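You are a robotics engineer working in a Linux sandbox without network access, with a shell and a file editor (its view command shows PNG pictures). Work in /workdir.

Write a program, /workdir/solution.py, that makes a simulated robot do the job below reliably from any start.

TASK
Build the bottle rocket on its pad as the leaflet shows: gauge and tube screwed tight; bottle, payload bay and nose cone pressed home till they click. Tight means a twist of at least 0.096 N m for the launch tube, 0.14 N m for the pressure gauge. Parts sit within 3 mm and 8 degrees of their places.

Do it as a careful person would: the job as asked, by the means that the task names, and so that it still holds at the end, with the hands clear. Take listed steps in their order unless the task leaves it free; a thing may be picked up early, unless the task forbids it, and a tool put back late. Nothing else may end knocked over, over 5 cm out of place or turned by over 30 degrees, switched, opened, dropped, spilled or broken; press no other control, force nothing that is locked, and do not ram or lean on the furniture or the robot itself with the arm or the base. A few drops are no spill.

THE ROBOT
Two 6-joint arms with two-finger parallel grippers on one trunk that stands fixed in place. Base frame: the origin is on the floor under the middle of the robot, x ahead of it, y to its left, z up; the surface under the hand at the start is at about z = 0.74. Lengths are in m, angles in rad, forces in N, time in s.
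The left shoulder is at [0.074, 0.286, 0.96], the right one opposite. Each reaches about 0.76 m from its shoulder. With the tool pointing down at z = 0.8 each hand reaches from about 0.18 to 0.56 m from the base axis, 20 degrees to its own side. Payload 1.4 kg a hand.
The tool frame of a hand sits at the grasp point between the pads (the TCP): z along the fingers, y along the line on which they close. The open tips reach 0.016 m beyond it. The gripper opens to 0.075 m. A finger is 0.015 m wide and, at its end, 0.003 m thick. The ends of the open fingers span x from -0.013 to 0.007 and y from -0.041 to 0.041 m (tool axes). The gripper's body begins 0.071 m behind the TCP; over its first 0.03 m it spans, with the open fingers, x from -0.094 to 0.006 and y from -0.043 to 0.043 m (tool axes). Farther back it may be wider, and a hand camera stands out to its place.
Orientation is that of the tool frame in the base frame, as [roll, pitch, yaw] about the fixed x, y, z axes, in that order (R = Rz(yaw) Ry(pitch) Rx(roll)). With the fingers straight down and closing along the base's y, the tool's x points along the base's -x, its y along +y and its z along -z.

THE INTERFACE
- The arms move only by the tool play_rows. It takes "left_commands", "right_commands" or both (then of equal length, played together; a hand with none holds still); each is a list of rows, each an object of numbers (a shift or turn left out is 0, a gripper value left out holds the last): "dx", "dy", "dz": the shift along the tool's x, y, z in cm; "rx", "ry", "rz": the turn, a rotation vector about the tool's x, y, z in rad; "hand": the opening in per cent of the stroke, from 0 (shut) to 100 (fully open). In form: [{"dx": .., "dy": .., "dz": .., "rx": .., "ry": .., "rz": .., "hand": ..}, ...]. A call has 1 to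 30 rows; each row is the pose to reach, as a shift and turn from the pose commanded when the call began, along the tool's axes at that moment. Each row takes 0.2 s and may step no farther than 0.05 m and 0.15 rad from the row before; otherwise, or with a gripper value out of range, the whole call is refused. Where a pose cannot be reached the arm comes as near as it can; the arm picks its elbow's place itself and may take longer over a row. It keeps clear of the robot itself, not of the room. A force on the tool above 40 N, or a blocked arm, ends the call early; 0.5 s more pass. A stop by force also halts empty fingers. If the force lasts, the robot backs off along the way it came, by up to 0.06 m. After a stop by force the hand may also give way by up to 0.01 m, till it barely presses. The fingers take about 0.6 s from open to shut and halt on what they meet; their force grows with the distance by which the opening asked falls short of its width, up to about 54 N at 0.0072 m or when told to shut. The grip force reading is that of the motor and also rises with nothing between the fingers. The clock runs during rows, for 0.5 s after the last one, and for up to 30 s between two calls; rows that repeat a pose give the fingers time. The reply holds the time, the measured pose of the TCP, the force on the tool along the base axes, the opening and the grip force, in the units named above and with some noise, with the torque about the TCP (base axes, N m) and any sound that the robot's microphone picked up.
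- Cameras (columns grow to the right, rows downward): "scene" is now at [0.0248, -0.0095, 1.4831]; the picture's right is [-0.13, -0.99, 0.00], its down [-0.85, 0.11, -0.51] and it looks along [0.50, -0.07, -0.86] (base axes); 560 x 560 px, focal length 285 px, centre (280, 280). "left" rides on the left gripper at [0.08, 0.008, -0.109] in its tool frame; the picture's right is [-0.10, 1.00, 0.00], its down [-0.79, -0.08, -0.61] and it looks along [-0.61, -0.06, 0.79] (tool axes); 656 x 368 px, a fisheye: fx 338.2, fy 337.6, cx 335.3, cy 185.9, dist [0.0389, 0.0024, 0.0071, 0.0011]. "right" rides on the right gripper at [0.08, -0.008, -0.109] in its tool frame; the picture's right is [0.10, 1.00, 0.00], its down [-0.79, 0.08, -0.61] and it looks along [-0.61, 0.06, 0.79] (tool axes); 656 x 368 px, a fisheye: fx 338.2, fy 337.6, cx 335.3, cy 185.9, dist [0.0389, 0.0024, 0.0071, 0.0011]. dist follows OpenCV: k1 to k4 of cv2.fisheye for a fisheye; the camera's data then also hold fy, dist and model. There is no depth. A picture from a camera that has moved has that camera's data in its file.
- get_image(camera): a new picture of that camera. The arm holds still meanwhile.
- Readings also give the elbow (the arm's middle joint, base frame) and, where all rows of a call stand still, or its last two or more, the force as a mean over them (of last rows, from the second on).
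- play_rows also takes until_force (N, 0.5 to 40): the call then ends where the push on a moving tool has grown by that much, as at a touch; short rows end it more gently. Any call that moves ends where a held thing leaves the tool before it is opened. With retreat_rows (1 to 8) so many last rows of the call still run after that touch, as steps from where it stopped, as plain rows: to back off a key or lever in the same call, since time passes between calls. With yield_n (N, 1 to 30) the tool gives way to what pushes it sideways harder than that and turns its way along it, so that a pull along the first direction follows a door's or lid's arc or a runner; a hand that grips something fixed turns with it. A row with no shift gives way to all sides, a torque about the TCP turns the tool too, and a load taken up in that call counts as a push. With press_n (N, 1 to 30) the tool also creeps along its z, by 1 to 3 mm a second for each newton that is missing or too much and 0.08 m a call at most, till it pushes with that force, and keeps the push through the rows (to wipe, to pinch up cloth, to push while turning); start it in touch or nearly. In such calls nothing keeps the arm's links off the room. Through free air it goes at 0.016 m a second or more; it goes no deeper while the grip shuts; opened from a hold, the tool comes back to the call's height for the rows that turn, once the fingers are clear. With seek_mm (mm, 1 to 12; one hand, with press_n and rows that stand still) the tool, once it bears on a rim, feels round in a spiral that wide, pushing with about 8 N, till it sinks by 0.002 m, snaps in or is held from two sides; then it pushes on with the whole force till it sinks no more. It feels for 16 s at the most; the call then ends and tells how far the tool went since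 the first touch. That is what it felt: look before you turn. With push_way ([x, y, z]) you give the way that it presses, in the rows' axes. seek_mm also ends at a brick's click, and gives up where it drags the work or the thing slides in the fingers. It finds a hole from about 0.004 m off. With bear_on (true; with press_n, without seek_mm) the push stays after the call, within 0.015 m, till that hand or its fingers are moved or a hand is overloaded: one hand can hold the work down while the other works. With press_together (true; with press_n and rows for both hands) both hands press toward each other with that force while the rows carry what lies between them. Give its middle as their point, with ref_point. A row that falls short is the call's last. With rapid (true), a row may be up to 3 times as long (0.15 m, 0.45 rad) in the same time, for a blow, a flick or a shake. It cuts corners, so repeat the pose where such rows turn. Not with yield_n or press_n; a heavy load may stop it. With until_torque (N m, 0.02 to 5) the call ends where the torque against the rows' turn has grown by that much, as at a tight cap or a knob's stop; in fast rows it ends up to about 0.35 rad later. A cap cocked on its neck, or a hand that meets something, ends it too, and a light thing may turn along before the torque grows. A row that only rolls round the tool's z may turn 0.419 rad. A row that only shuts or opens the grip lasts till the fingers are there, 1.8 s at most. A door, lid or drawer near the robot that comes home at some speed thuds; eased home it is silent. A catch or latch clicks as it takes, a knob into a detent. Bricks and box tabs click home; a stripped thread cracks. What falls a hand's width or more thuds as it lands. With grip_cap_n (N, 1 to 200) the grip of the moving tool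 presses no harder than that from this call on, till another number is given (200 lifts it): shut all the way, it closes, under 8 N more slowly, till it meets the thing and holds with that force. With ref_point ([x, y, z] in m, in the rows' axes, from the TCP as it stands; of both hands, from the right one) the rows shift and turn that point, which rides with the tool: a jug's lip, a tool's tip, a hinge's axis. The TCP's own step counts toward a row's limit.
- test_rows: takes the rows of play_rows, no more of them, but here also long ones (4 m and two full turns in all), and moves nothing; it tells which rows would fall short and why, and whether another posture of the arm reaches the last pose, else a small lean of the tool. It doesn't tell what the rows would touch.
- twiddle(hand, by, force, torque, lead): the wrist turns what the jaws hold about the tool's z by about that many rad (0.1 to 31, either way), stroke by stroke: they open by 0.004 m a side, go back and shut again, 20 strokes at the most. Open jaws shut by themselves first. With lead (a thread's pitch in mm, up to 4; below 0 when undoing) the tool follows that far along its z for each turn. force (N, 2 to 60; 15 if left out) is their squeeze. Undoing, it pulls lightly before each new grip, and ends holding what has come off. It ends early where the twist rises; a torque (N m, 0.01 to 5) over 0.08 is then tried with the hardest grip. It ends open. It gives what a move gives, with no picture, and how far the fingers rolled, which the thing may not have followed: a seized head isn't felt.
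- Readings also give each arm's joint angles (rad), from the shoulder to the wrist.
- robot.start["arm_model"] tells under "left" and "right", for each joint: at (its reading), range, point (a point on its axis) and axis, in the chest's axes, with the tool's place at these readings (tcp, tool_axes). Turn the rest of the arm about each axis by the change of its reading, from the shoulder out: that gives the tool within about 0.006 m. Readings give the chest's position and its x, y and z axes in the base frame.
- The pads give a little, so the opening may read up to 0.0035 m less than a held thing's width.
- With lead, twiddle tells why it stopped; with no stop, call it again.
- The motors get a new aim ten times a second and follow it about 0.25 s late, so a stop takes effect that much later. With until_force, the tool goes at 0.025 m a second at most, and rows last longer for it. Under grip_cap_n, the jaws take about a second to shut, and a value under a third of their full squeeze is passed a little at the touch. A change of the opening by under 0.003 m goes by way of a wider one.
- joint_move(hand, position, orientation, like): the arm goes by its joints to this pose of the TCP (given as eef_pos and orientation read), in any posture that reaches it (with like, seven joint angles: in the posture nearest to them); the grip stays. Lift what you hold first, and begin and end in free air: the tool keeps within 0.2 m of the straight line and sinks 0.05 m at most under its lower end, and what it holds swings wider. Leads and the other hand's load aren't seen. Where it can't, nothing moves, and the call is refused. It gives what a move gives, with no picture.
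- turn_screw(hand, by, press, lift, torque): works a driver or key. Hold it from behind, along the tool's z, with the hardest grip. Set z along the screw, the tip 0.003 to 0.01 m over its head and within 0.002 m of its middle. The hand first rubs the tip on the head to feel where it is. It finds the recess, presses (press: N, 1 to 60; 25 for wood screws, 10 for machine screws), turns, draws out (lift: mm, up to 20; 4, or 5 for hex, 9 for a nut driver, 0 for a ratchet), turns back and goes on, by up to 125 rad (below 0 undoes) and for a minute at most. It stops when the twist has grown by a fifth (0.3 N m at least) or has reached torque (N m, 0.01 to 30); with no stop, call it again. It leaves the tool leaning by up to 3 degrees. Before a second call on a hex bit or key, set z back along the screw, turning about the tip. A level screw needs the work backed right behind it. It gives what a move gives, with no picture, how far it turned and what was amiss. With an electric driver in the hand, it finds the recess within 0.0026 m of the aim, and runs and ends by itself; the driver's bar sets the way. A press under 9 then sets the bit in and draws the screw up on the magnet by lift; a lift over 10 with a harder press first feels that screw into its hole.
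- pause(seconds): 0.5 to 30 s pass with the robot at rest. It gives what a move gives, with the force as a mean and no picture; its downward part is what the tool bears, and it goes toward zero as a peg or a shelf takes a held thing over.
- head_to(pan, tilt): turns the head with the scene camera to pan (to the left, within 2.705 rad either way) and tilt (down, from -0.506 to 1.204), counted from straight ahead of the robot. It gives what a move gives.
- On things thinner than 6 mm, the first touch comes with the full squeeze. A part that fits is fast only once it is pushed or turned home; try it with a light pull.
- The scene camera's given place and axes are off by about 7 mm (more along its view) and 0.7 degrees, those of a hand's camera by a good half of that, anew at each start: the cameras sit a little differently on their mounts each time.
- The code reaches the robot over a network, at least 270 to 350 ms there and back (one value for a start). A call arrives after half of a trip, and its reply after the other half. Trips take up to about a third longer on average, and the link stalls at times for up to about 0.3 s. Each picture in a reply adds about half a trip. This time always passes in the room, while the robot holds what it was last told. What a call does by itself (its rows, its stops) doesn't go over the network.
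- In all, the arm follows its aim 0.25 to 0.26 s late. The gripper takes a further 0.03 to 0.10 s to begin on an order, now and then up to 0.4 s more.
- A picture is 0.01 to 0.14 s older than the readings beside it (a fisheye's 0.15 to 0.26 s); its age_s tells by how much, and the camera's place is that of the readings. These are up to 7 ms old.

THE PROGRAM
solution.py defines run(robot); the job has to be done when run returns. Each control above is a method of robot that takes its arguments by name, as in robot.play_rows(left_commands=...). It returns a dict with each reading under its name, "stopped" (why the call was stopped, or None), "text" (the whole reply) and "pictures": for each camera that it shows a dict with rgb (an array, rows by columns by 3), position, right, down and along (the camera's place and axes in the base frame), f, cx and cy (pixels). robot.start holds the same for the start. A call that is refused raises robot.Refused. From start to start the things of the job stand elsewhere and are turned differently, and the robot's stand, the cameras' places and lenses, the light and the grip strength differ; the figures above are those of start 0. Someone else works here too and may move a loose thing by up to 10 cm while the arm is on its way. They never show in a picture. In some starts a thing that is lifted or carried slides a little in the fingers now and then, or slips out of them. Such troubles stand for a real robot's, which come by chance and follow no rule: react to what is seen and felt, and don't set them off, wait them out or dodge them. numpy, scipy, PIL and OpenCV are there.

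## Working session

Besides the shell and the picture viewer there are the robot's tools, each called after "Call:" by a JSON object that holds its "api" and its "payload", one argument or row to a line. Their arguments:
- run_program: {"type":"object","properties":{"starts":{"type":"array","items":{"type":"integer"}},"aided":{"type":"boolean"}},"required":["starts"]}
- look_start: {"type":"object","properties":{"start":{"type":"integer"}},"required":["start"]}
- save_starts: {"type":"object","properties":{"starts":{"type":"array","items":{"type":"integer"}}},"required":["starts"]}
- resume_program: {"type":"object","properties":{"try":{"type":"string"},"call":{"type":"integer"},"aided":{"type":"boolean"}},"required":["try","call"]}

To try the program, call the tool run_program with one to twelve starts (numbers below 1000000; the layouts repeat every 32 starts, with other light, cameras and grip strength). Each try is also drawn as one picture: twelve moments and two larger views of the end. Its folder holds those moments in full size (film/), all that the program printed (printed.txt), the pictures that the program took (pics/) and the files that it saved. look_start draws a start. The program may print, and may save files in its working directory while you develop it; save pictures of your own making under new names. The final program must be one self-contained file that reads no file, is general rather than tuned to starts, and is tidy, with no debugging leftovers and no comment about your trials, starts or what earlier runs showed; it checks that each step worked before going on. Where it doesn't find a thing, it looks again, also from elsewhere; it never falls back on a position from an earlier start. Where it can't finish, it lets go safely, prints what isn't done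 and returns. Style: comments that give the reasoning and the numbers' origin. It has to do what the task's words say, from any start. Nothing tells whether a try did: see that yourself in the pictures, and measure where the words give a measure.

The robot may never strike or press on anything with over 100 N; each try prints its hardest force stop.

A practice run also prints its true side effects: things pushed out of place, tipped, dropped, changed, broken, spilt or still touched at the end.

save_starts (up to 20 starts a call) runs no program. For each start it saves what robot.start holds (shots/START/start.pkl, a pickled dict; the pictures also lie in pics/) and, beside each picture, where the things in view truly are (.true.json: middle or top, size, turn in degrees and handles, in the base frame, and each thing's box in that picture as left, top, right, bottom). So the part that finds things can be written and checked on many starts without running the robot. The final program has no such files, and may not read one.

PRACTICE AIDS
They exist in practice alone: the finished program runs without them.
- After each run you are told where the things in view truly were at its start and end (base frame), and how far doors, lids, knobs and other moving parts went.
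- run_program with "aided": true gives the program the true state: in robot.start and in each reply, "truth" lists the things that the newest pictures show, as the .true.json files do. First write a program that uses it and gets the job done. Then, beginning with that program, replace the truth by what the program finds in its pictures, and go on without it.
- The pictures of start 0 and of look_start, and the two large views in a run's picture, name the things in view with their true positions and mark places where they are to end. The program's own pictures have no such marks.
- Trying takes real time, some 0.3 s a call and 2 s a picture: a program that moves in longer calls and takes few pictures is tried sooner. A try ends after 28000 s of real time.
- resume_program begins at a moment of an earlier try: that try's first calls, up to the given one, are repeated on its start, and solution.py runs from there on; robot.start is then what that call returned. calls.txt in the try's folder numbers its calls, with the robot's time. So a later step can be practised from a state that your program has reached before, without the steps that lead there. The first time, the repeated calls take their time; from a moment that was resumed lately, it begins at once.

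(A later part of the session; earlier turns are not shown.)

View /workdir/v/a.png

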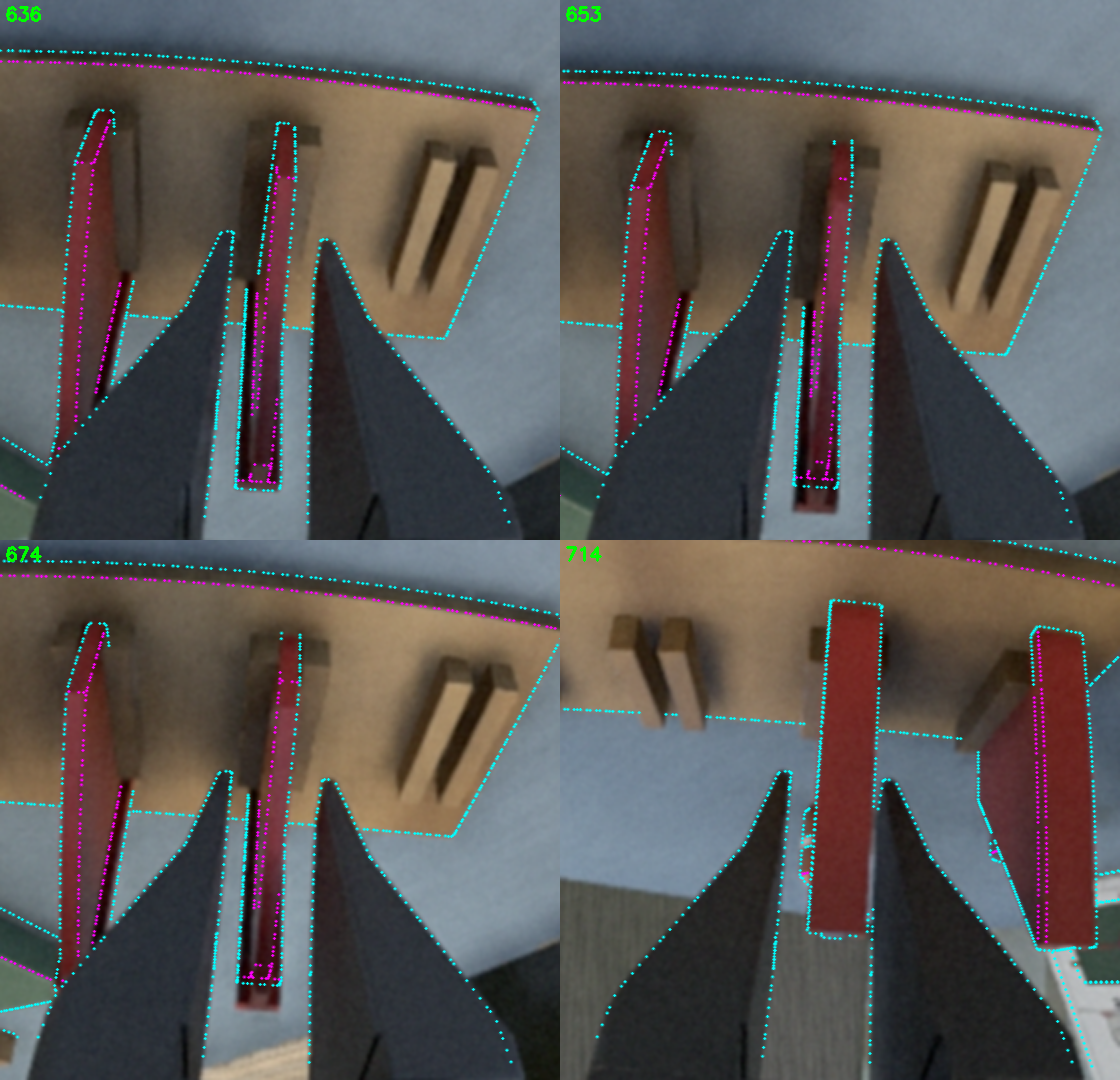

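```bash
cd /workdir && ls && wc -l src/*.py dev.py && cat src/a_base.py src/c_parts.py
```

```text
an1.py
an2.py
an3.py
an4.py
an5.py
an6.py
arm1.py
build.py
colours
dev.py
e1.py
e2.py
fall.py
geo.pkl
geo.py
gfit.py
gmm.py
h2.py
kin0.py
ks.py
lg.py
lib0.py
lib1.py
mont.py
off.py
old
pics
raw.py
reg.py
runs
s0.pkl
s4.pkl
sets.pkl
sfm.py
sh.py
shots
solution.py
src
start0
sub.py
sv.py
t.py
t2.py
t3.py
tab.py
train.py
train2.py
v
why.py
worlds
   140 src/a_base.py
   164 src/b_shape.py
   120 src/c_parts.py
    71 src/d_arm_model.py
   176 src/e_world.py
   240 src/f_view.py
   303 src/g_sight.py
   149 src/h_space.py
   108 src/i_arm.py
   340 src/j_plan.py
   131 src/k_scout.py
   236 src/l_hands.py
   299 src/m_job.py
    87 dev.py
  2564 total
import contextlib
import dataclasses
import functools
import itertools
import math
import operator
from dataclasses import dataclass

import cv2
import numpy as np
from scipy.sparse.csgraph import dijkstra
from scipy.spatial import ConvexHull
from scipy.spatial.distance import cdist
from scipy.spatial.transform import Rotation

MM = 1e-3
DEG = math.pi / 180
TURN = 2 * math.pi
TABLE = 0.74
UP = np.array([0.0, 0.0, 1.0])


class Trouble(Exception):
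    """A step did not go as planned; it may be tried again."""


class Dropped(Trouble):
    """What was held is no longer in the hand."""


# ---------------------------------------------------------------------------
# Rigid motions, as 4 x 4 matrices (most helpers take stacks of them too)
# ---------------------------------------------------------------------------

def frame(p=(0, 0, 0), R=np.eye(3)):
    p = np.asarray(p, float)
    T = np.zeros(np.broadcast_shapes(p.shape[:-1], R.shape[:-2]) + (4, 4))
    T[..., :3, :3], T[..., :3, 3], T[..., 3, 3] = R, p, 1
    return T


def rot(w):
    """The rotation matrix of a rotation vector."""
    x, y, z = w
    a = math.sqrt(x * x + y * y + z * z) + 1e-12
    K = np.array([[0, -z, y], [z, 0, -x], [-y, x, 0]]) / a
    return np.eye(3) + math.sin(a) * K + (1 - math.cos(a)) * K @ K


def rot_about(k, a):
    i, j = (k + 1) % 3, (k + 2) % 3
    R = np.zeros(np.shape(a) + (3, 3))
    R[..., k, k] = 1
    R[..., i, i] = R[..., j, j] = np.cos(a)
    R[..., j, i] = np.sin(a)
    R[..., i, j] = -R[..., j, i]
    return R


rot_x, rot_y, rot_z = (functools.partial(rot_about, k) for k in range(3))


def rotvec(R):
    return Rotation.from_matrix(R[..., :3, :3]).as_rotvec()


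def inv(T):
    R = T[..., :3, :3].swapaxes(-1, -2)
    return frame(-(R @ T[..., :3, 3:])[..., 0], R)


def carry(T, points):
    points = np.asarray(points, float)
    if points.ndim == 1:
        return T[..., :3, :3] @ points + T[..., :3, 3]
    return points @ T[..., :3, :3].swapaxes(-1, -2) + T[..., None, :3, 3]


def nudged(T, d):
    """T shifted by d[:3] and turned about its own origin by d[3:], both in the outer axes."""
    return frame(T[..., :3, 3] + d[:3], rot(d[3:]) @ T[..., :3, :3])


def offset(A, B):
    """The d for which nudged(A, d) is B."""
    return np.r_[B[:3, 3] - A[:3, 3], rotvec(B[:3, :3] @ A[:3, :3].T)]


def shifted(T, d):
    return frame(T[..., :3, 3] + d, T[..., :3, :3])


def swung(T, centre, R):
    """T turned by R about a point."""
    return frame(centre - R @ centre, R) @ T


def norm(v):
    return np.sqrt((np.asarray(v) ** 2).sum(-1))


def unit(v):
    return v / (norm(v)[..., None] + 1e-12)


def wrap(a, period=TURN):
    return (a + period / 2) % period - period / 2


def heading(v):
    return np.arctan2(v[..., 1], v[..., 0])


def level(a):
    return np.stack([np.cos(a), np.sin(a), np.zeros_like(a)], -1)


def lean(T):
    return math.acos(np.clip(T[2, 2], -1, 1))


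def onto(a, b):
    """The smallest rotation that takes the direction a to b."""
    axis = np.cross(a, b)
    return rot(unit(axis) * math.atan2(norm(axis), np.dot(a, b)))


def twists(axes, points):
    """Columns (shift of the world's origin, turn) of unit turns about the given lines."""
    return np.hstack([np.cross(points, axes), axes]).T


def pose_twists(origin, axes=np.eye(3)):
    """The twists of three shifts along, and three turns about, the columns of axes."""
    return np.hstack([np.vstack([axes, np.zeros((3, 3))]), twists(axes.T, origin)])


def six(*values):
    """Three lengths in mm and three angles in degrees, in m and rad."""
    return np.array(values) * np.repeat([MM, DEG], 3)


# ---------------------------------------------------------------------------
# The things on the table and the robot's own body, as measured from pictures
# ---------------------------------------------------------------------------

# Each part's frame has its origin in the middle of its foot (a fin's: under the back of its
# T-shaped root, x toward the tip). The colour 'any' stands for what is clear or has no one colour.
COLOURS = ['table', 'green', 'red', 'yellow', 'blue', 'orange', 'wood', 'white', 'grey', 'lead',
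           'black', 'brass', 'paper', 'hand', 'any']
ANY = COLOURS.index('any')
PAD_TOP = 22 * MM
SOCKET_PLACE, STUD_PLACE = (-0.028, -0.001, PAD_TOP), (0.0835, -0.0365, PAD_TOP)
RACK_SLOTS = [frame([-0.0255, y, 0.006]) for y in (-0.063, -0.021, 0.021, 0.063)]
STAND_HOLE = frame([-0.05, 0, 0.006])
RAILS = [frame(0.0305 * level(k * TURN / 4) + 0.0115 * UP, rot_z(k * TURN / 4)) for k in range(4)]


def ring(colour, inner, outer, height):
    profile = [(inner, 0), (outer, 0), (outer, height), (inner, height), (inner, 0)]
    return Shape().turned(colour, profile, soft=[4]).post(outer, 0, height)


def can_shape():
    can = Shape().turned('blue', [(19.4, 0), (29.7, 0), (29.7, 63), (27.8, 63), (27.8, 12),
                                  (19.4, 2), (19.4, 0)], soft=[4, 5])
    for k, s in itertools.product(range(4), (-1, 1)):
        place = frame(R=rot_z(k * TURN / 4))
        can.box('blue', (28.5, 38), (s * 5.6, s * 8), (8, 55.8), place=place)
        can.box('blue', (35.1, 37.99), (s * 2.65, s * 6), (8.01, 55.79), place=place)
    return can.post(30, 0, 63).solid((-38, 38), (-8, 8), (8, 56)).solid((-8, 8), (-38, 38), (8, 56))


def fin_shape():
    blade = [(3, 0), (55.1, 0), (55.1, 21.2), (11.9, 64), (3, 64)]
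    fin = Shape().box('red', (0, 4.1), (-5, 5), (0, 64)).solid((0, 4), (-5, 5), (0, 64))
    for x, z in (55, 26), (45, 37), (34, 48), (23, 58), (13, 64):
        fin.solid((0, x), (-2, 2), (0, z))
    return fin.block('red', [(x, y, z) for x, z in blade for y in (-2, 2)])


def rack_shape():
    rack = Shape().box('wood', (-42, 42), (-80.5, 80.5), (0, 5.5))
    for slot, s in itertools.product(RACK_SLOTS, (-1, 1)):
        rack.box('wood', (9, 51), (s * 2.5, s * 7), (-1, 9), place=slot, edges=False)
    return rack.solid((-42, 42), (-81, 81), (0, 6)).solid((-17, 26), (-70, 70), (0, 15))


def leaflet_shape():
    """A card that leans back on a folded foot; x runs along it, y away from its reader."""
    slope = frame(R=rot_x(-0.5))
    sheet = (Shape().box('paper', (-210, 210), (0, 2), (0, 302), place=slope)
             .box('green', (94, 191), (-0.2, 1), (18, 75), place=slope))
    for z in range(0, 260, 20):
        sheet.solid((-215, 215), (0.54 * z - 3, 190), (z, z + 20))
    return sheet


SHAPES = {name: shape.done() for name, shape in dict(
    pad=Shape().box('green', (-113, 113), (-70, 70), (0, 20.5))
    .solid((-113, 113), (-70, 70), (0, 22)).solid((113, 133), (-30, 30), (0, 16)),
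    socket=Shape().turned('grey', [(16.1, -1), (16.1, 20), (11.7, 20), (10.2, 18), (10.2, 2),
                                   (0, 2)], soft=[4]).post(16, 0, 20),
    stud=Shape().turned('brass', [(5, -1), (5, 9), (4, 10), (0, 10)], soft=[1]).post(6, 0, 12),
    rack=rack_shape(),
    stand=Shape().box('wood', (-85.5, 85.5), (-32, 32), (0, 22))
    .solid((-86, 86), (-32, 32), (0, 22)),
    leaflet=leaflet_shape(),
    rocket=Shape().turned('any', [(0, 0), (30, 0), (30, 180), (0, 180)]).post(30, 0, 180).post(80, 50, 100),
    gauge=Shape().turned('brass', [(0, 0), (11.5, 0), (11.5, 13.2, 'black'), (19.7, 13.2),
                                   (19.7, 28), (18, 28, 'white'), (0, 28)])
    .post(12, 0, 13).post(20, 13, 28),
    tube=ring('white', 6.5, 10, 95),
    seal=ring('black', 10.5, 16.5, 7.4),
    collar=Shape().turned('yellow', [(17.3, 0), (29.1, 0), (29.1, 4.4), (23.9, 4.4), (23.9, 46),
                                     (17.3, 46), (17.3, 0)], soft=[6]).post(29, 0, 5).post(24, 0, 46),
    can=can_shape(),
    fin=fin_shape(),
    bottle=Shape().turned('any', [(13, 0), (13, 9.6, 'red'), (13, 15.3, 'any'), (15, 18), (13, 22),
                                  (25, 60), (26, 78.3, 'red'), (26, 87.3, 'any'), (26, 94.8, 'red'),
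                                  (26, 103.8, 'any'), (25.5, 132), (18, 139), (0, 139)])
    .post(16, 0, 40).post(26, 40, 139),
    bay=Shape().turned('white', [(0, 0), (30.2, 0), (30.2, 24), (26.2, 24), (26.2, 32.6),
                                 (23.3, 32.6), (23.3, 24), (0, 24)]).post(30, 0, 24).post(26, 0, 33),
    ballast=Shape().turned('lead', [(0, 0), (21.25, 0), (21.25, 18), (14.5, 18), (14.5, 12.9),
                                    (0, 12.9)]).post(21.3, 0, 18),
    chute=Shape().turned('orange', [(0, 0), (10.7, 0), (13.6, 2.9), (13.6, 14.9, 'white'),
                                    (13.6, 19.5, 'orange'), (13.6, 31.1), (10.7, 34), (0, 34)])
    .post(14, 0, 34),
    nose=Shape().turned('red', [(0, 0), (29.1, 0), (29.2, 20), (29.6, 35), (28.3, 50), (24.5, 62),
                                (17.7, 75), (11, 84), (5.7, 90.5), (0, 93)])
    .post(29.6, 0, 56).post(24, 0, 72).post(15, 0, 87).post(6, 0, 93),
).items()}

# A finger's cross-sections from the tip back: z, x of its front and back, y of its inner and
# outer face at the front, y of its outer face at the back; y counts from where the pads meet.
FINGER = np.array([(15.0, 6.6, -5.7, 0.0, 2.65, 2.65),
                   (-12.1, 6.5, -28.4, 0.65, 7.6, 5.0),
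                   (-50.5, 6.7, -64.7, 3.7, 23.3, 9.0),
                   (-60.0, 4.5, -80.0, 4.5, 25.2, 12.0)])


def finger_shape(side):
    finger = Shape()
    rings = [[(front, side * inner, z), (front, side * outer, z), (back, side * inner, z),
              (back, side * thin, z)] for z, front, back, inner, outer, thin in FINGER]
    for a, b in zip(rings, rings[1:]):
        finger.block('hand', a + b)
    return finger.done()


FINGERS = {side: finger_shape(side) for side in (-1, 1)}
# The gripper's body with its slides, its motor, and the camera on its stalk, in the tool's frame.
PALM = (Shape().box('any', (-94, 8), (-58, 58), (-101, -61))
        .box('any', (-80, -8), (-36, 36), (-200, -101))
        .box('any', (-10, 66), (-12, 12), (-135, -112)).done())
CAMERA_CASE = Shape().box('any', (62, 100), (-24, 24), (-132, -92)).done()
TRUNK = (Shape().box('any', (-80, 160), (-435, 435), (795, 857))
         .solid((-80, 165), (-440, 440), (790, 862)).post(60, 857, 1500).done())
LINK = Shape().turned('any', [(0, -50), (56, -50), (56, 310), (0, 310)]).done()
```

```bash
cd /workdir && cat src/l_hands.py
```

```text
# ---------------------------------------------------------------------------
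# Taking, lowering, turning and letting go
# ---------------------------------------------------------------------------

@dataclass
class Seat:
    """The place that a thing is to take: at local on a base, or in the room if there is none."""
    thing: Thing
    base: Thing
    local: np.ndarray
    fit: Fit
    aside: np.ndarray = 0       # where it is being tried, counted from where it seems to be

    def pose(self):
        return self.base.pose() @ self.local if self.base else self.local

    def there(self):
        """The thing's pose, counted from the seat."""
        return inv(self.pose()) @ self.thing.pose()

    def height(self):
        return self.there()[2, 3]

    def tool(self, height):
        """Where the tool is when the thing that it holds is so high over the seat."""
        return shifted(self.pose() @ frame(height * UP), self.aside) @ inv(self.thing.local)

    def guesses(self):
        """Offsets at which to try the thing: the likeliest first, and each beyond the others' play."""
        yield np.zeros(3)
        J = pose_twists(-self.thing.place())[:2] @ self.thing.jacobian()
        if self.base:
            J -= pose_twists(-self.thing.place())[:2] @ self.base.jacobian()
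        variances, ways = np.linalg.eigh(J @ self.thing.state.P @ J.T + (0.5 * MM) ** 2 * np.eye(2))
        steps = np.array(list(itertools.product(range(-3, 4), repeat=2))) * 1.4 * self.fit.play
        for step in steps[np.argsort(norm(steps / np.sqrt(variances)))][:11]:
            yield np.r_[ways @ step, 0]


class Hands(Scout):
    def __init__(self, robot):
        super().__init__(robot)
        self.grip = None    # the grip that was taken last

    def held(self):
        return next((thing for thing in self.world.things if thing.parent in self.arms), None)

    @staticmethod
    def holds(arm, grip):
        """Whether the fingers have stopped where the thing's width should stop them."""
        return abs(arm.gap - grip.width) < min(0.003, 0.6 * grip.width)

    def take(self, thing, arm, grip, spin):
        """Close the hand on a thing. It is looked at on the way, as it may have been moved."""
        planned = thing.pose()

        def aim(back):
            return spun(thing.pose(), spin) @ grip.pose @ frame([0, 0, -back])

        arm.opening = grip.opening
        self.travel(arm, aim(grip.back))
        for back in (grip.back, 0):
            self.look(arm, thing)
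            if not thing.known() or self.world.scores.get(thing, 1) < (0.1 if thing.parent else 0.2):
                self.doubt(thing)
                if thing.parent not in self.arms:
                    raise Trouble(f'the {thing.kind} is not where it was')
            if norm(offset(planned, thing.pose()) / six(15, 15, 15, 20, 20, 20)) > 1:
                raise Trouble(f'the {thing.kind} has moved')
            if back:
                arm.settle(aim(back), 0.002, 0.004, 2)
                arm.line(aim(0.012))
                arm.trim(aim(0.012))
            arm.settle(aim(0), pace=0.004)
        self.shut(thing, arm, grip, spin)

    def doubt(self, thing):
        """Have a thing sought anew, unless it is in the other hand or on the pad."""
        if thing.known() and thing.parent not in self.arms and not thing.rides_on(self.parts['pad']):
            self.world.lose(thing)

    def shut(self, thing, arm, grip, spin):
        # The rubber seal has to stay round, so the fingers stop as soon as they hold it.
        arm.grip(grip.width if thing.kind == 'seal' else 0, SQUEEZE[thing.kind])
        note(f'gap {arm.gap * 1e3:.1f}') #DEV
        if not self.holds(arm, grip):
            self.release(arm, grip)
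            self.doubt(thing)
            raise Trouble(f'the {thing.kind} is not well between the fingers')
        # The pads centre the thing between them and square it to their faces.
        seen, meant = inv(arm.tool) @ spun(thing.pose(), spin), inv(grip.pose)
        point = carry(meant, grip.point)
        local = shifted(swung(meant, point, rot_y(offset(meant, seen)[4])),
                        (carry(seen, grip.point) - point) * [1, 0, 1])
        for rider in self.world.things:
            if rider.parent is thing:
                rider.local = frame(R=rot_z(-spin)) @ rider.local
        thing.put(arm, local, six(1, 0.4, 1, 0.7, 2, 0.7), point)
        self.grip = grip

    @staticmethod
    def release(arm, grip):
        arm.grip(grip.opening)
        arm.line(arm.tool @ frame([0, 0, -grip.back]), 0.012)

    def hand_over(self, thing, tool, grip, spin):
        """Hold a thing out at a pose of the tool, and take it from there with the other hand."""
        giver, held_by = thing.parent, self.grip
        self.travel(giver, tool)
        self.watch(thing)
        self.take(thing, self.other(giver), grip, spin)
        self.release(giver, held_by)
        self.park(giver)
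        self.watch(thing)

    def watch(self, thing, base=None):
        """Look at a held thing, and at its base. It may have slid up or down the pads, or tipped."""
        if not self.holds(thing.parent, self.grip):
            raise Dropped(f'the {thing.kind} is no longer between the fingers')
        up = thing.parent.tool[2, :3]
        thing.blur(six(0.2, 0.1, 0.6, 0.1, 0.7, 0.1), carry(thing.local, self.grip.point),
                   rot_y(math.atan2(up[0], up[2])))
        self.look_closely(thing, *[base] * bool(base))
        if self.world.scores.get(thing, 1) < UNSEEN:
            raise Dropped(f'the {thing.kind} does not show between the fingers')
        if base and not base.known():
            raise Trouble(f'the {base.kind} is not where it was')

    def lift(self, thing, height=LIFT):
        arm = thing.parent
        arm.line(shifted(arm.tool, (height + 2 * SAG) * UP), 0.01)
        self.watch(thing)

    def lower(self, seat):
        """Bring a held thing over its seat and down into it. Where it meets a rim, it is lifted
        off and tried a little to one side: the joints stick too much for it to be rubbed in."""
        thing, fit, arm = seat.thing, seat.fit, seat.thing.parent
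        arm.heard = ''
        self.travel(arm, seat.tool(fit.clear + HOVER))
        self.watch(thing, seat.base)
        for height in np.linspace(fit.clear + 0.012, min(fit.mouth, fit.clear) + 0.008,
                                  2 + int(abs(fit.clear - fit.mouth) / 0.02)):
            arm.line(seat.tool(height))
            arm.trim(seat.tool(height))
        if seat.base:
            down = (fit.rests - seat.height()) * UP
            self.lend_an_eye(arm, thing, [down, down - self.grip.back * arm.tool[:3, 2], 0.02 * UP])
        for seat.aside in seat.guesses():
            if seat.base:
                self.align(seat)
            if self.sink(seat):
                return
            # On turning back, the joints' friction swallows some 8 mm of the command.
            arm.line(seat.tool(fit.mouth + 0.017), 0.01)
            arm.line(seat.tool(fit.mouth + 0.008))
        raise Trouble(f'the {thing.kind} does not go in')

    def align(self, seat):
        """Steer the thing's foot over the mouth, sinking all the while so that no joint turns back."""
        thing, fit, arm = seat.thing, seat.fit, seat.thing.parent
        for i, height in enumerate((0.007, 0.006, 0.005, 0.004, 0.0035, 0.003, 0.003, 0.003)):
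            if i in (0, 2):
                self.watch(thing, seat.base)
            arm.line(seat.tool(fit.mouth + height))
            miss = (seat.tool(seat.height()) @ thing.local)[:2, 3] - thing.place()[:2]
            if i > 1 and norm(miss) < min(0.4 * fit.play, 0.0005):
                break
            arm.trim(seat.tool(fit.mouth + height), [0.8, 0.8, 0, 0.4, 0.4, 0.4], thing.place())
        note(f'aligned {thing.kind} in {i} aside', seat.aside * 1e3, 'miss', miss * 1e3, 'turn', offset(arm.tool, seat.tool(0))[3:] / DEG, 'h %.1f' % (seat.height() * 1e3)) #DEV

    def sink(self, seat):
        """Lower the thing while it follows, then press it. Returns whether it has gone all the way."""
        thing, fit, arm = seat.thing, seat.fit, seat.thing.parent
        for height in [*np.arange(fit.mouth - 0.007, fit.rests, -0.009), fit.rests - 0.002]:
            arm.line(seat.tool(height), 0.006)
            note(f'  to {height * 1e3:.1f} h {seat.height() * 1e3:.1f} off', offset(seat.tool(seat.height()), arm.tool) / six(*[1] * 6), 'F', arm.force, arm.heard) #DEV
            if seat.height() > height + 0.005:
                break
        if seat.height() > max(fit.mouth - 0.004, fit.rests + 0.003):
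            return False
        for _ in range(10):
            before = seat.height()
            if before < fit.rests + 0.002 and not fit.push:
                break
            arm.press(seat.tool(before), thing.place(), fit.push if before < fit.rests + 0.008 and fit.push else 4)
            note(f'  press h {seat.height() * 1e3:.1f} off', offset(seat.tool(seat.height()), arm.tool) / six(*[1] * 6), 'F', arm.force, arm.heard) #DEV
            if seat.height() > before - 0.0015:
                break
        return self.click_home(seat) if fit.snaps else seat.height() < fit.rests + 0.004

    def click_home(self, seat):
        """Press a part ever harder until it has clicked and is down. Returns whether it is.

        A pull would tell nothing: the rocket stands loose on its tube and would come along."""
        thing, arm = seat.thing, seat.thing.parent
        for force in (11, 16, 22):
            if seat.height() > 0.012 or 'snap' in arm.heard and seat.height() < 0.0015:
                break
            arm.press(seat.tool(seat.height()), thing.place(), force)
            note(f'  click {force} h {seat.height() * 1e3:.1f} F', arm.force, arm.heard) #DEV
        return seat.height() < (0.006 if 'snap' in arm.heard else 0.002)

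    def let_go(self, seat):
        """Open the hand, draw it back, and see where the thing has come to rest."""
        arm = seat.thing.parent
        arm.ease()
        self.leave(seat)
        self.draw_back(arm, seat.thing)

    def draw_back(self, arm, thing):
        arm.line(arm.tool @ frame([0, 0, -self.grip.back]), 0.012)
        self.look_closely(thing)

    def leave(self, seat):
        """Open the hand. The thing is taken to stay upright over its seat, turned as it was held."""
        there = seat.there()
        seat.thing.parent.grip(self.grip.opening)
        if seat.base:
            shift, sigma = max(there[2, 3], 0) / 2 * UP, six(0.8, 0.8, 4, 1.5, 1.5, 1.5)
        else:
            shift, sigma = seat.local[:3, :3] @ there[:3, 3] * [1, 1, 0], six(2, 2, 0.1, 0, 0, 2)
        seat.thing.put(seat.base, spun(shifted(seat.local, shift), heading(there[:3, 0])), sigma)

    @staticmethod
    def arc(arm, start, axis, angle, sink=0.0):
        """The joint readings that swing the tool from start about the z of axis, sinking on the way."""
        shares = np.linspace(0, 1, int(abs(angle) / 0.05) + 2)[1:]
        return arm.reach([shifted(swung(start, axis[:3, 3], rot(axis[:3, 2] * angle * k)), -sink * k * UP)
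                          for k in shares])

    @staticmethod
    def turned(start, end, about):
        """The turn about the upright from one pose to another; it is taken to be near about."""
        return wrap(heading((end @ inv(start))[:3, 0]) - about) + about
```

```bash
cd /workdir && cat src/m_job.py
```

```text
# ---------------------------------------------------------------------------
# The job
# ---------------------------------------------------------------------------

# The leaflet's steps: the part, its base, the height of its seat over the base's foot, and its fit.
STEPS = [('gauge', 'stud', 0, Fit(0.0115, 0.0115, 0.0015, rests=0.006)),
         ('tube', 'socket', 0.004, Fit(0.016, 0.016, 0.0015, rests=0.006)),
         ('seal', 'tube', 0.016, Fit(0.079, 0.079, 0.001, rests=0.007, push=0)),
         ('collar', 'tube', -0.004, Fit(0.028, 0.099, 0.0012)),
         ('can', 'collar', 0.038, Fit(0.008, 0.061, 0.0012)),
         *[('fin', 'can', 0, Fit(0.0443, 0.052, 0.0006, push=0))] * 4,
         ('bottle', 'tube', 0.024, Fit(0.071, 0.073, 0.001, push=7, snaps=True)),
         ('bay', 'bottle', 0.117, Fit(0.022, 0.022, 0.001, push=7, snaps=True)),
         ('ballast', 'bay', 0.0245, Fit(0.008, 0.008, 0.0015, push=1)),
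         ('chute', 'ballast', 0.013, Fit(0.005, 0.007, 0.0015, push=1)),
         ('nose', 'bay', 0.024, Fit(0.0086, 0.0475, 0.001, push=7, snaps=True))]
LATE_PARTS = ('bottle', 'bay', 'ballast', 'chute', 'nose')
PITCH = 0.002
THREADS = dict(gauge=0.4, tube=0.28)
ANY_TURN = np.arange(0, TURN, SPIN_STEP)


class Job(Hands):
    def __init__(self, robot):
        super().__init__(robot)
        self.turning = None     # the seat of a part that is being turned on its base

    def work(self):
        self.survey()
        self.persist(self.look_ahead)
        for number, step in enumerate(STEPS):
            if done(self, number, step[0]): continue #DEV
            mark(self) #DEV
            self.persist(self.add, *step)
            if step[0] == 'fin' and not self.free_rails():
                self.persist(self.square_fins)
        for arm in self.arms:
            self.park(arm)

    def persist(self, task, *arguments):
        for self.world.setbacks in range(8):
            try:
                return task(*arguments)
            except Trouble as trouble:
                note('TROUBLE', trouble) #DEV
                last = trouble
                with contextlib.suppress(Trouble):
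                    self.recover(trouble)
        raise last

    def recover(self, trouble):
        """Get the hands free of whatever went wrong."""
        thing, turning, self.turning = self.held(), self.turning, None
        if not thing:
            return
        arm = thing.parent
        if turning:
            self.let_go(turning)
        elif self.holds(arm, self.grip) and not isinstance(trouble, Dropped):
            arm.ease()
            self.watch(thing)
        else:
            self.world.lose(thing)
            arm.grip(self.grip.opening)

    def add(self, kind, base_kind, height, fit):
        """Fetch a part and fit it."""
        base, held = self.parts[base_kind], self.held()
        if held and held.kind != kind:
            self.set_aside(held)
        thing = self.held() or self.parts.get(kind) or self.next_fin()
        note(f'=== {kind}') #DEV
        if kind in THREADS and thing.parent is base:
            return self.screw(Seat(thing, base, frame(height * UP), fit))

        def goals(router):
            if kind == 'fin':
                return ([router.station(base.pose() @ rail, base, fit) for rail in self.free_rails()]
                        + ([] if router.in_hand else self.turned_rails(router, fit)))
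            return [router.station(base.pose() @ frame(height * UP), base, fit, ANY_TURN, kind in THREADS)]

        if thing.parent in self.arms:
            self.unseat(thing, base, height, fit)
        seat = self.bring(thing, goals)
        if kind in THREADS:
            return self.screw(seat)
        arm = thing.parent
        self.let_go(seat)
        self.confirm(seat, fit.snaps and 'snap' in arm.heard)

    def bring(self, thing, goals):
        """Take a thing to one of the stations that goals(router) gives, by way of other places if
        need be, and lower it there. Returns its seat; it is still held."""
        for _ in range(14):
            if not thing.known():
                self.seek(thing)
            leg = self.next_leg(thing, goals)
            if leg.cost == np.inf:
                self.make_room(thing)
                continue
            note(f'leg {leg.cost:.1f} {leg.arm.name} tilt {math.degrees(math.acos(-leg.grip.pose[2, 2])):.0f}', 'goal' if leg.end is leg.goal else 'air' if leg.meeting else leg.end.pose[:3, 3] * 100) #DEV
            if leg.goal.turn:
                self.rotate_can(leg.goal.turn)
            elif thing.parent not in self.arms:
                self.take(thing, leg.arm, leg.grip, leg.taken_at)
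                self.lift(thing)
            elif leg.meeting:
                self.hand_over(thing, *leg.meeting)
            else:
                base, pose = leg.end.base, spun(leg.end.pose, leg.left_at)
                seat = Seat(thing, base, inv(base.pose()) @ pose if base else pose, leg.end.fit)
                self.lower(seat)
                if leg.end is leg.goal:
                    return seat
                self.let_go(seat)
        raise Trouble(f'the {thing.kind} has been set down time and again')

    def next_leg(self, thing, goals):
        """Plan a thing's route. Odd grips are thought of only if the good ones won't do well."""
        router = Router(self.world, thing, self.grip if thing.parent in self.arms else None)
        leg = router.route(goals(router))
        if router.in_hand or leg.cost < 5 * LEG_COST:
            return leg
        router = Router(self.world, thing, odd=True)
        return min(leg, router.route(goals(router)), key=lambda leg: leg.cost)

    def loose_parts(self):
        return [t for t in self.world.things if t.found and t.parent is None and t.kind not in FURNITURE]

    def can_take(self, thing):
        return any(Router(self.world, thing, odd=odd).source().cost.min() < 8 for odd in (False, True))

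    def make_room(self, thing):
        """Set aside a part that keeps the hands from a thing."""
        for other in sorted(self.loose_parts(), key=lambda t: norm(t.place() - thing.place()))[:5]:
            if other is not thing and not self.held():
                other.found = False
                helps = self.can_take(thing)
                other.found = True
                if helps and not self.can_take(thing) and self.can_take(other):
                    return self.set_aside(other)
        raise Trouble(f'no way to bring the {thing.kind} to its place')

    def look_ahead(self):
        """Set aside the parts that the finished rocket would shut in."""
        rocket = self.parts['rocket']
        for thing in filter(None, [self.held(), *self.loose_parts()]):
            rocket.found = True
            shut_in = thing.kind in LATE_PARTS and not self.can_take(thing)
            rocket.found = False
            if thing.parent in self.arms or shut_in and self.can_take(thing):
                self.set_aside(thing)

    def set_aside(self, thing):
        """Put a part well clear of the rocket, of the robot, and of the ways to the farthest parts."""
        note(f'=== aside {thing.kind}') #DEV
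        avoid = [np.linspace(self.parts['socket'].place(), (0.15, 0, TABLE), 9)]
        avoid += [np.linspace(shoulder(np.sign(t.place()[1])), t.place(), 20)[8:]
                  for t in self.loose_parts() if t is not thing and t.place()[0] > 0.62]

        def goals(router):
            stations = [router.station(frame(p)) for p in router.spots()]
            for station in stations:
                apart = norm((np.vstack(avoid) - station.pose[:3, 3])[:, :2]).min()
                station.cost += (max(0.2 - apart, 0) / 0.03) ** 2
            return stations

        self.let_go(self.bring(thing, goals))

    def unseat(self, thing, base, height, fit):
        """Lift a held part clear, if it is still on its base from an attempt that failed."""
        seats = RAILS if thing.kind == 'fin' else [frame(height * UP)]
        for seat in seats:
            *aside, up = carry(inv(base.pose() @ seat), thing.place())
            if norm(aside) < 0.025 and -0.01 < up < fit.clear + 0.01:
                self.lift(thing, fit.clear + HOVER - up)

    def confirm(self, seat, felt=False):
        """Count a part as built if it shows in its seat, or has been felt to be fast there."""
        thing, there = seat.thing, seat.there()
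        note(f'confirm {thing.kind}', there[:3, 3] * 1e3, 'lean %.1f' % (lean(there) / DEG)) #DEV
        shows = self.world.scores.get(thing, 1) > 0.1 and abs(there[2, 3]) < 0.003 and lean(there) < 6 * DEG
        if not (shows or felt):
            raise Trouble(f'the {thing.kind} does not sit in its place')
        thing.put(seat.base, spun(seat.local, heading(there[:3, 0])), six(0.4, 0.4, 0.6, 0.4, 0.4, 1))
        thing.built = True

    def screw(self, seat):
        """Turn a part clockwise, stroke by stroke, until two strokes running find it tight."""
        thing = seat.thing
        note(f'=== screw {thing.kind}') #DEV
        if thing.parent in self.arms:
            self.turning = seat
            self.park(self.other(thing.parent))
            self.stroke(seat, self.room_to_turn(thing))
            self.turning = None
            self.let_go(seat)
            mark(self) #DEV
        arm, grip, spin, angle = Router(self.world, thing).swing(-TURN)
        self.turning = seat
        self.take(thing, arm, grip, spin)
        total, was_tight = 0, False
        while True:
            went, tight = self.stroke(seat, angle)
            total -= went
            note(f'total {total / TURN:.2f}') #DEV
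            self.leave(seat)
            if tight and was_tight or total > 5 * TURN:
                break
            was_tight = tight
            arm.follow(self.arc(arm, thing.pose() @ grip.pose, thing.pose(), -went), 0.02)
            self.look(arm, thing)
            note('height %.1f' % (1e3 * seat.height())) #DEV
            arm.settle(spun(thing.pose(), -went) @ grip.pose)
            self.shut(thing, arm, grip, -went)
        self.turning = None
        self.draw_back(arm, thing)
        if not tight:
            raise Trouble(f'the {thing.kind} does not get tight')
        self.confirm(seat, total > 1.2 * TURN)

    def stroke(self, seat, angle):
        """Turn a held part by up to angle. Returns how far it went, and whether it is tight."""
        arm, axis = seat.thing.parent, seat.base.pose()
        start = shifted(arm.tool, -0.003 * UP)
        free = arm.follow(self.arc(arm, start, axis, angle, -angle / TURN * PITCH), 0.012, until_torque=0.15)
        went = stop = self.turned(start, arm.tool, angle / 2)
        note(f'stroke {went:.2f} of {angle:.2f} M', (arm.moment * 100), 'F', arm.force, 'lag %.0f' % (arm.roll_lag() * 1e3)) #DEV
        if free:
            return went, False
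        arm.lead[3:] = 0
        aim, upright = went, -arm.tool[2, 2]
        while aim > max(angle - 0.1, stop - 0.7):
            aim -= 0.05 if arm.roll_lag() < 0.015 else 0.025
            arm.line(shifted(swung(start, axis[:3, 3], rot_z(aim)), aim / TURN * PITCH * UP))
            went = self.turned(start, arm.tool, angle / 2)
            note(f'  step {aim:.3f} {went:.3f} M', (arm.moment * 100), 'F', arm.force, 'lag %.0f' % (arm.roll_lag() * 1e3)) #DEV
            if arm.roll_lag() > 0.01 + 0.09 * THREADS[seat.thing.kind] * upright:
                return went, True
        return went, False

    def room_to_turn(self, thing):
        router = Router(self.world, thing, self.grip)
        costs = router.costs(spun(thing.pose(), -np.arange(1, 19) * SPIN_STEP), 0)[self.arms.index(thing.parent), :, -1]
        return -SPIN_STEP * max(np.cumprod(costs < costs[0] + 2.5).sum(), 1)

    def free_rails(self):
        taken = [fin.local[:3, 3] for fin in self.world.fins if fin.built]
        return [rail for rail in RAILS if all(norm(rail[:3, 3] - p) > 0.02 for p in taken)]

    def next_fin(self):
        """The nearest comes first, which leaves its slot free for passing on the far ones."""
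        return min((fin for fin in self.world.fins if not fin.built),
                   key=lambda fin: fin.place()[0] if fin.known() else -1)

    def turned_rails(self, router, fit):
        """The stations that a fin could go to if the can, which is loose, were turned first."""
        can, rails = self.parts['can'], self.free_rails()
        saved, options = can.local, []
        askew = heading((inv(self.parts['pad'].pose()) @ can.pose())[:3, 0])
        for facing in np.arange(0, TURN, 15 * DEG) - askew:
            turn, rail = min(((wrap(facing - heading(rail[:3, 0])), rail) for rail in rails), key=lambda p: abs(p[0]))
            can.local = spun(saved, turn)
            station = router.station(can.pose() @ rail, can, fit)
            station.cost += 1 + 0.2 * abs(turn) + 0.3 * (abs(wrap(askew + turn, TURN / 4)) > 0.1)
            station.turn = turn * (abs(turn) > 0.1)
            options.append(station)
        can.local = saved
        return options

    def rotate_can(self, angle):
        can, collar = self.parts['can'], self.parts['collar']
        seat = Seat(can, collar, frame(0.038 * UP), None)
        note(f'turn can {angle / DEG:.0f}') #DEV
        while abs(angle) > 1.5 * DEG:
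            arm, grip, spin, part = Router(self.world, can).swing(angle)
            self.turning = seat
            self.take(can, arm, grip, spin)
            start = arm.tool
            arm.follow(self.arc(arm, start, collar.pose(), part), 0.012)
            arm.settle(swung(start, collar.place(), rot_z(part)))
            angle -= self.turned(start, arm.tool, part)
            self.turning = None
            self.let_go(seat)
            self.confirm(seat)

    def square_fins(self):
        for _ in range(3):
            askew = wrap(heading((inv(self.parts['pad'].pose()) @ self.parts['can'].pose())[:3, 0]), TURN / 4)
            note(f'askew {askew / DEG:.1f}') #DEV
            if abs(askew) < 2 * DEG:
                return
            self.rotate_can(-askew)


def run(robot):
    Job(robot).work()
```

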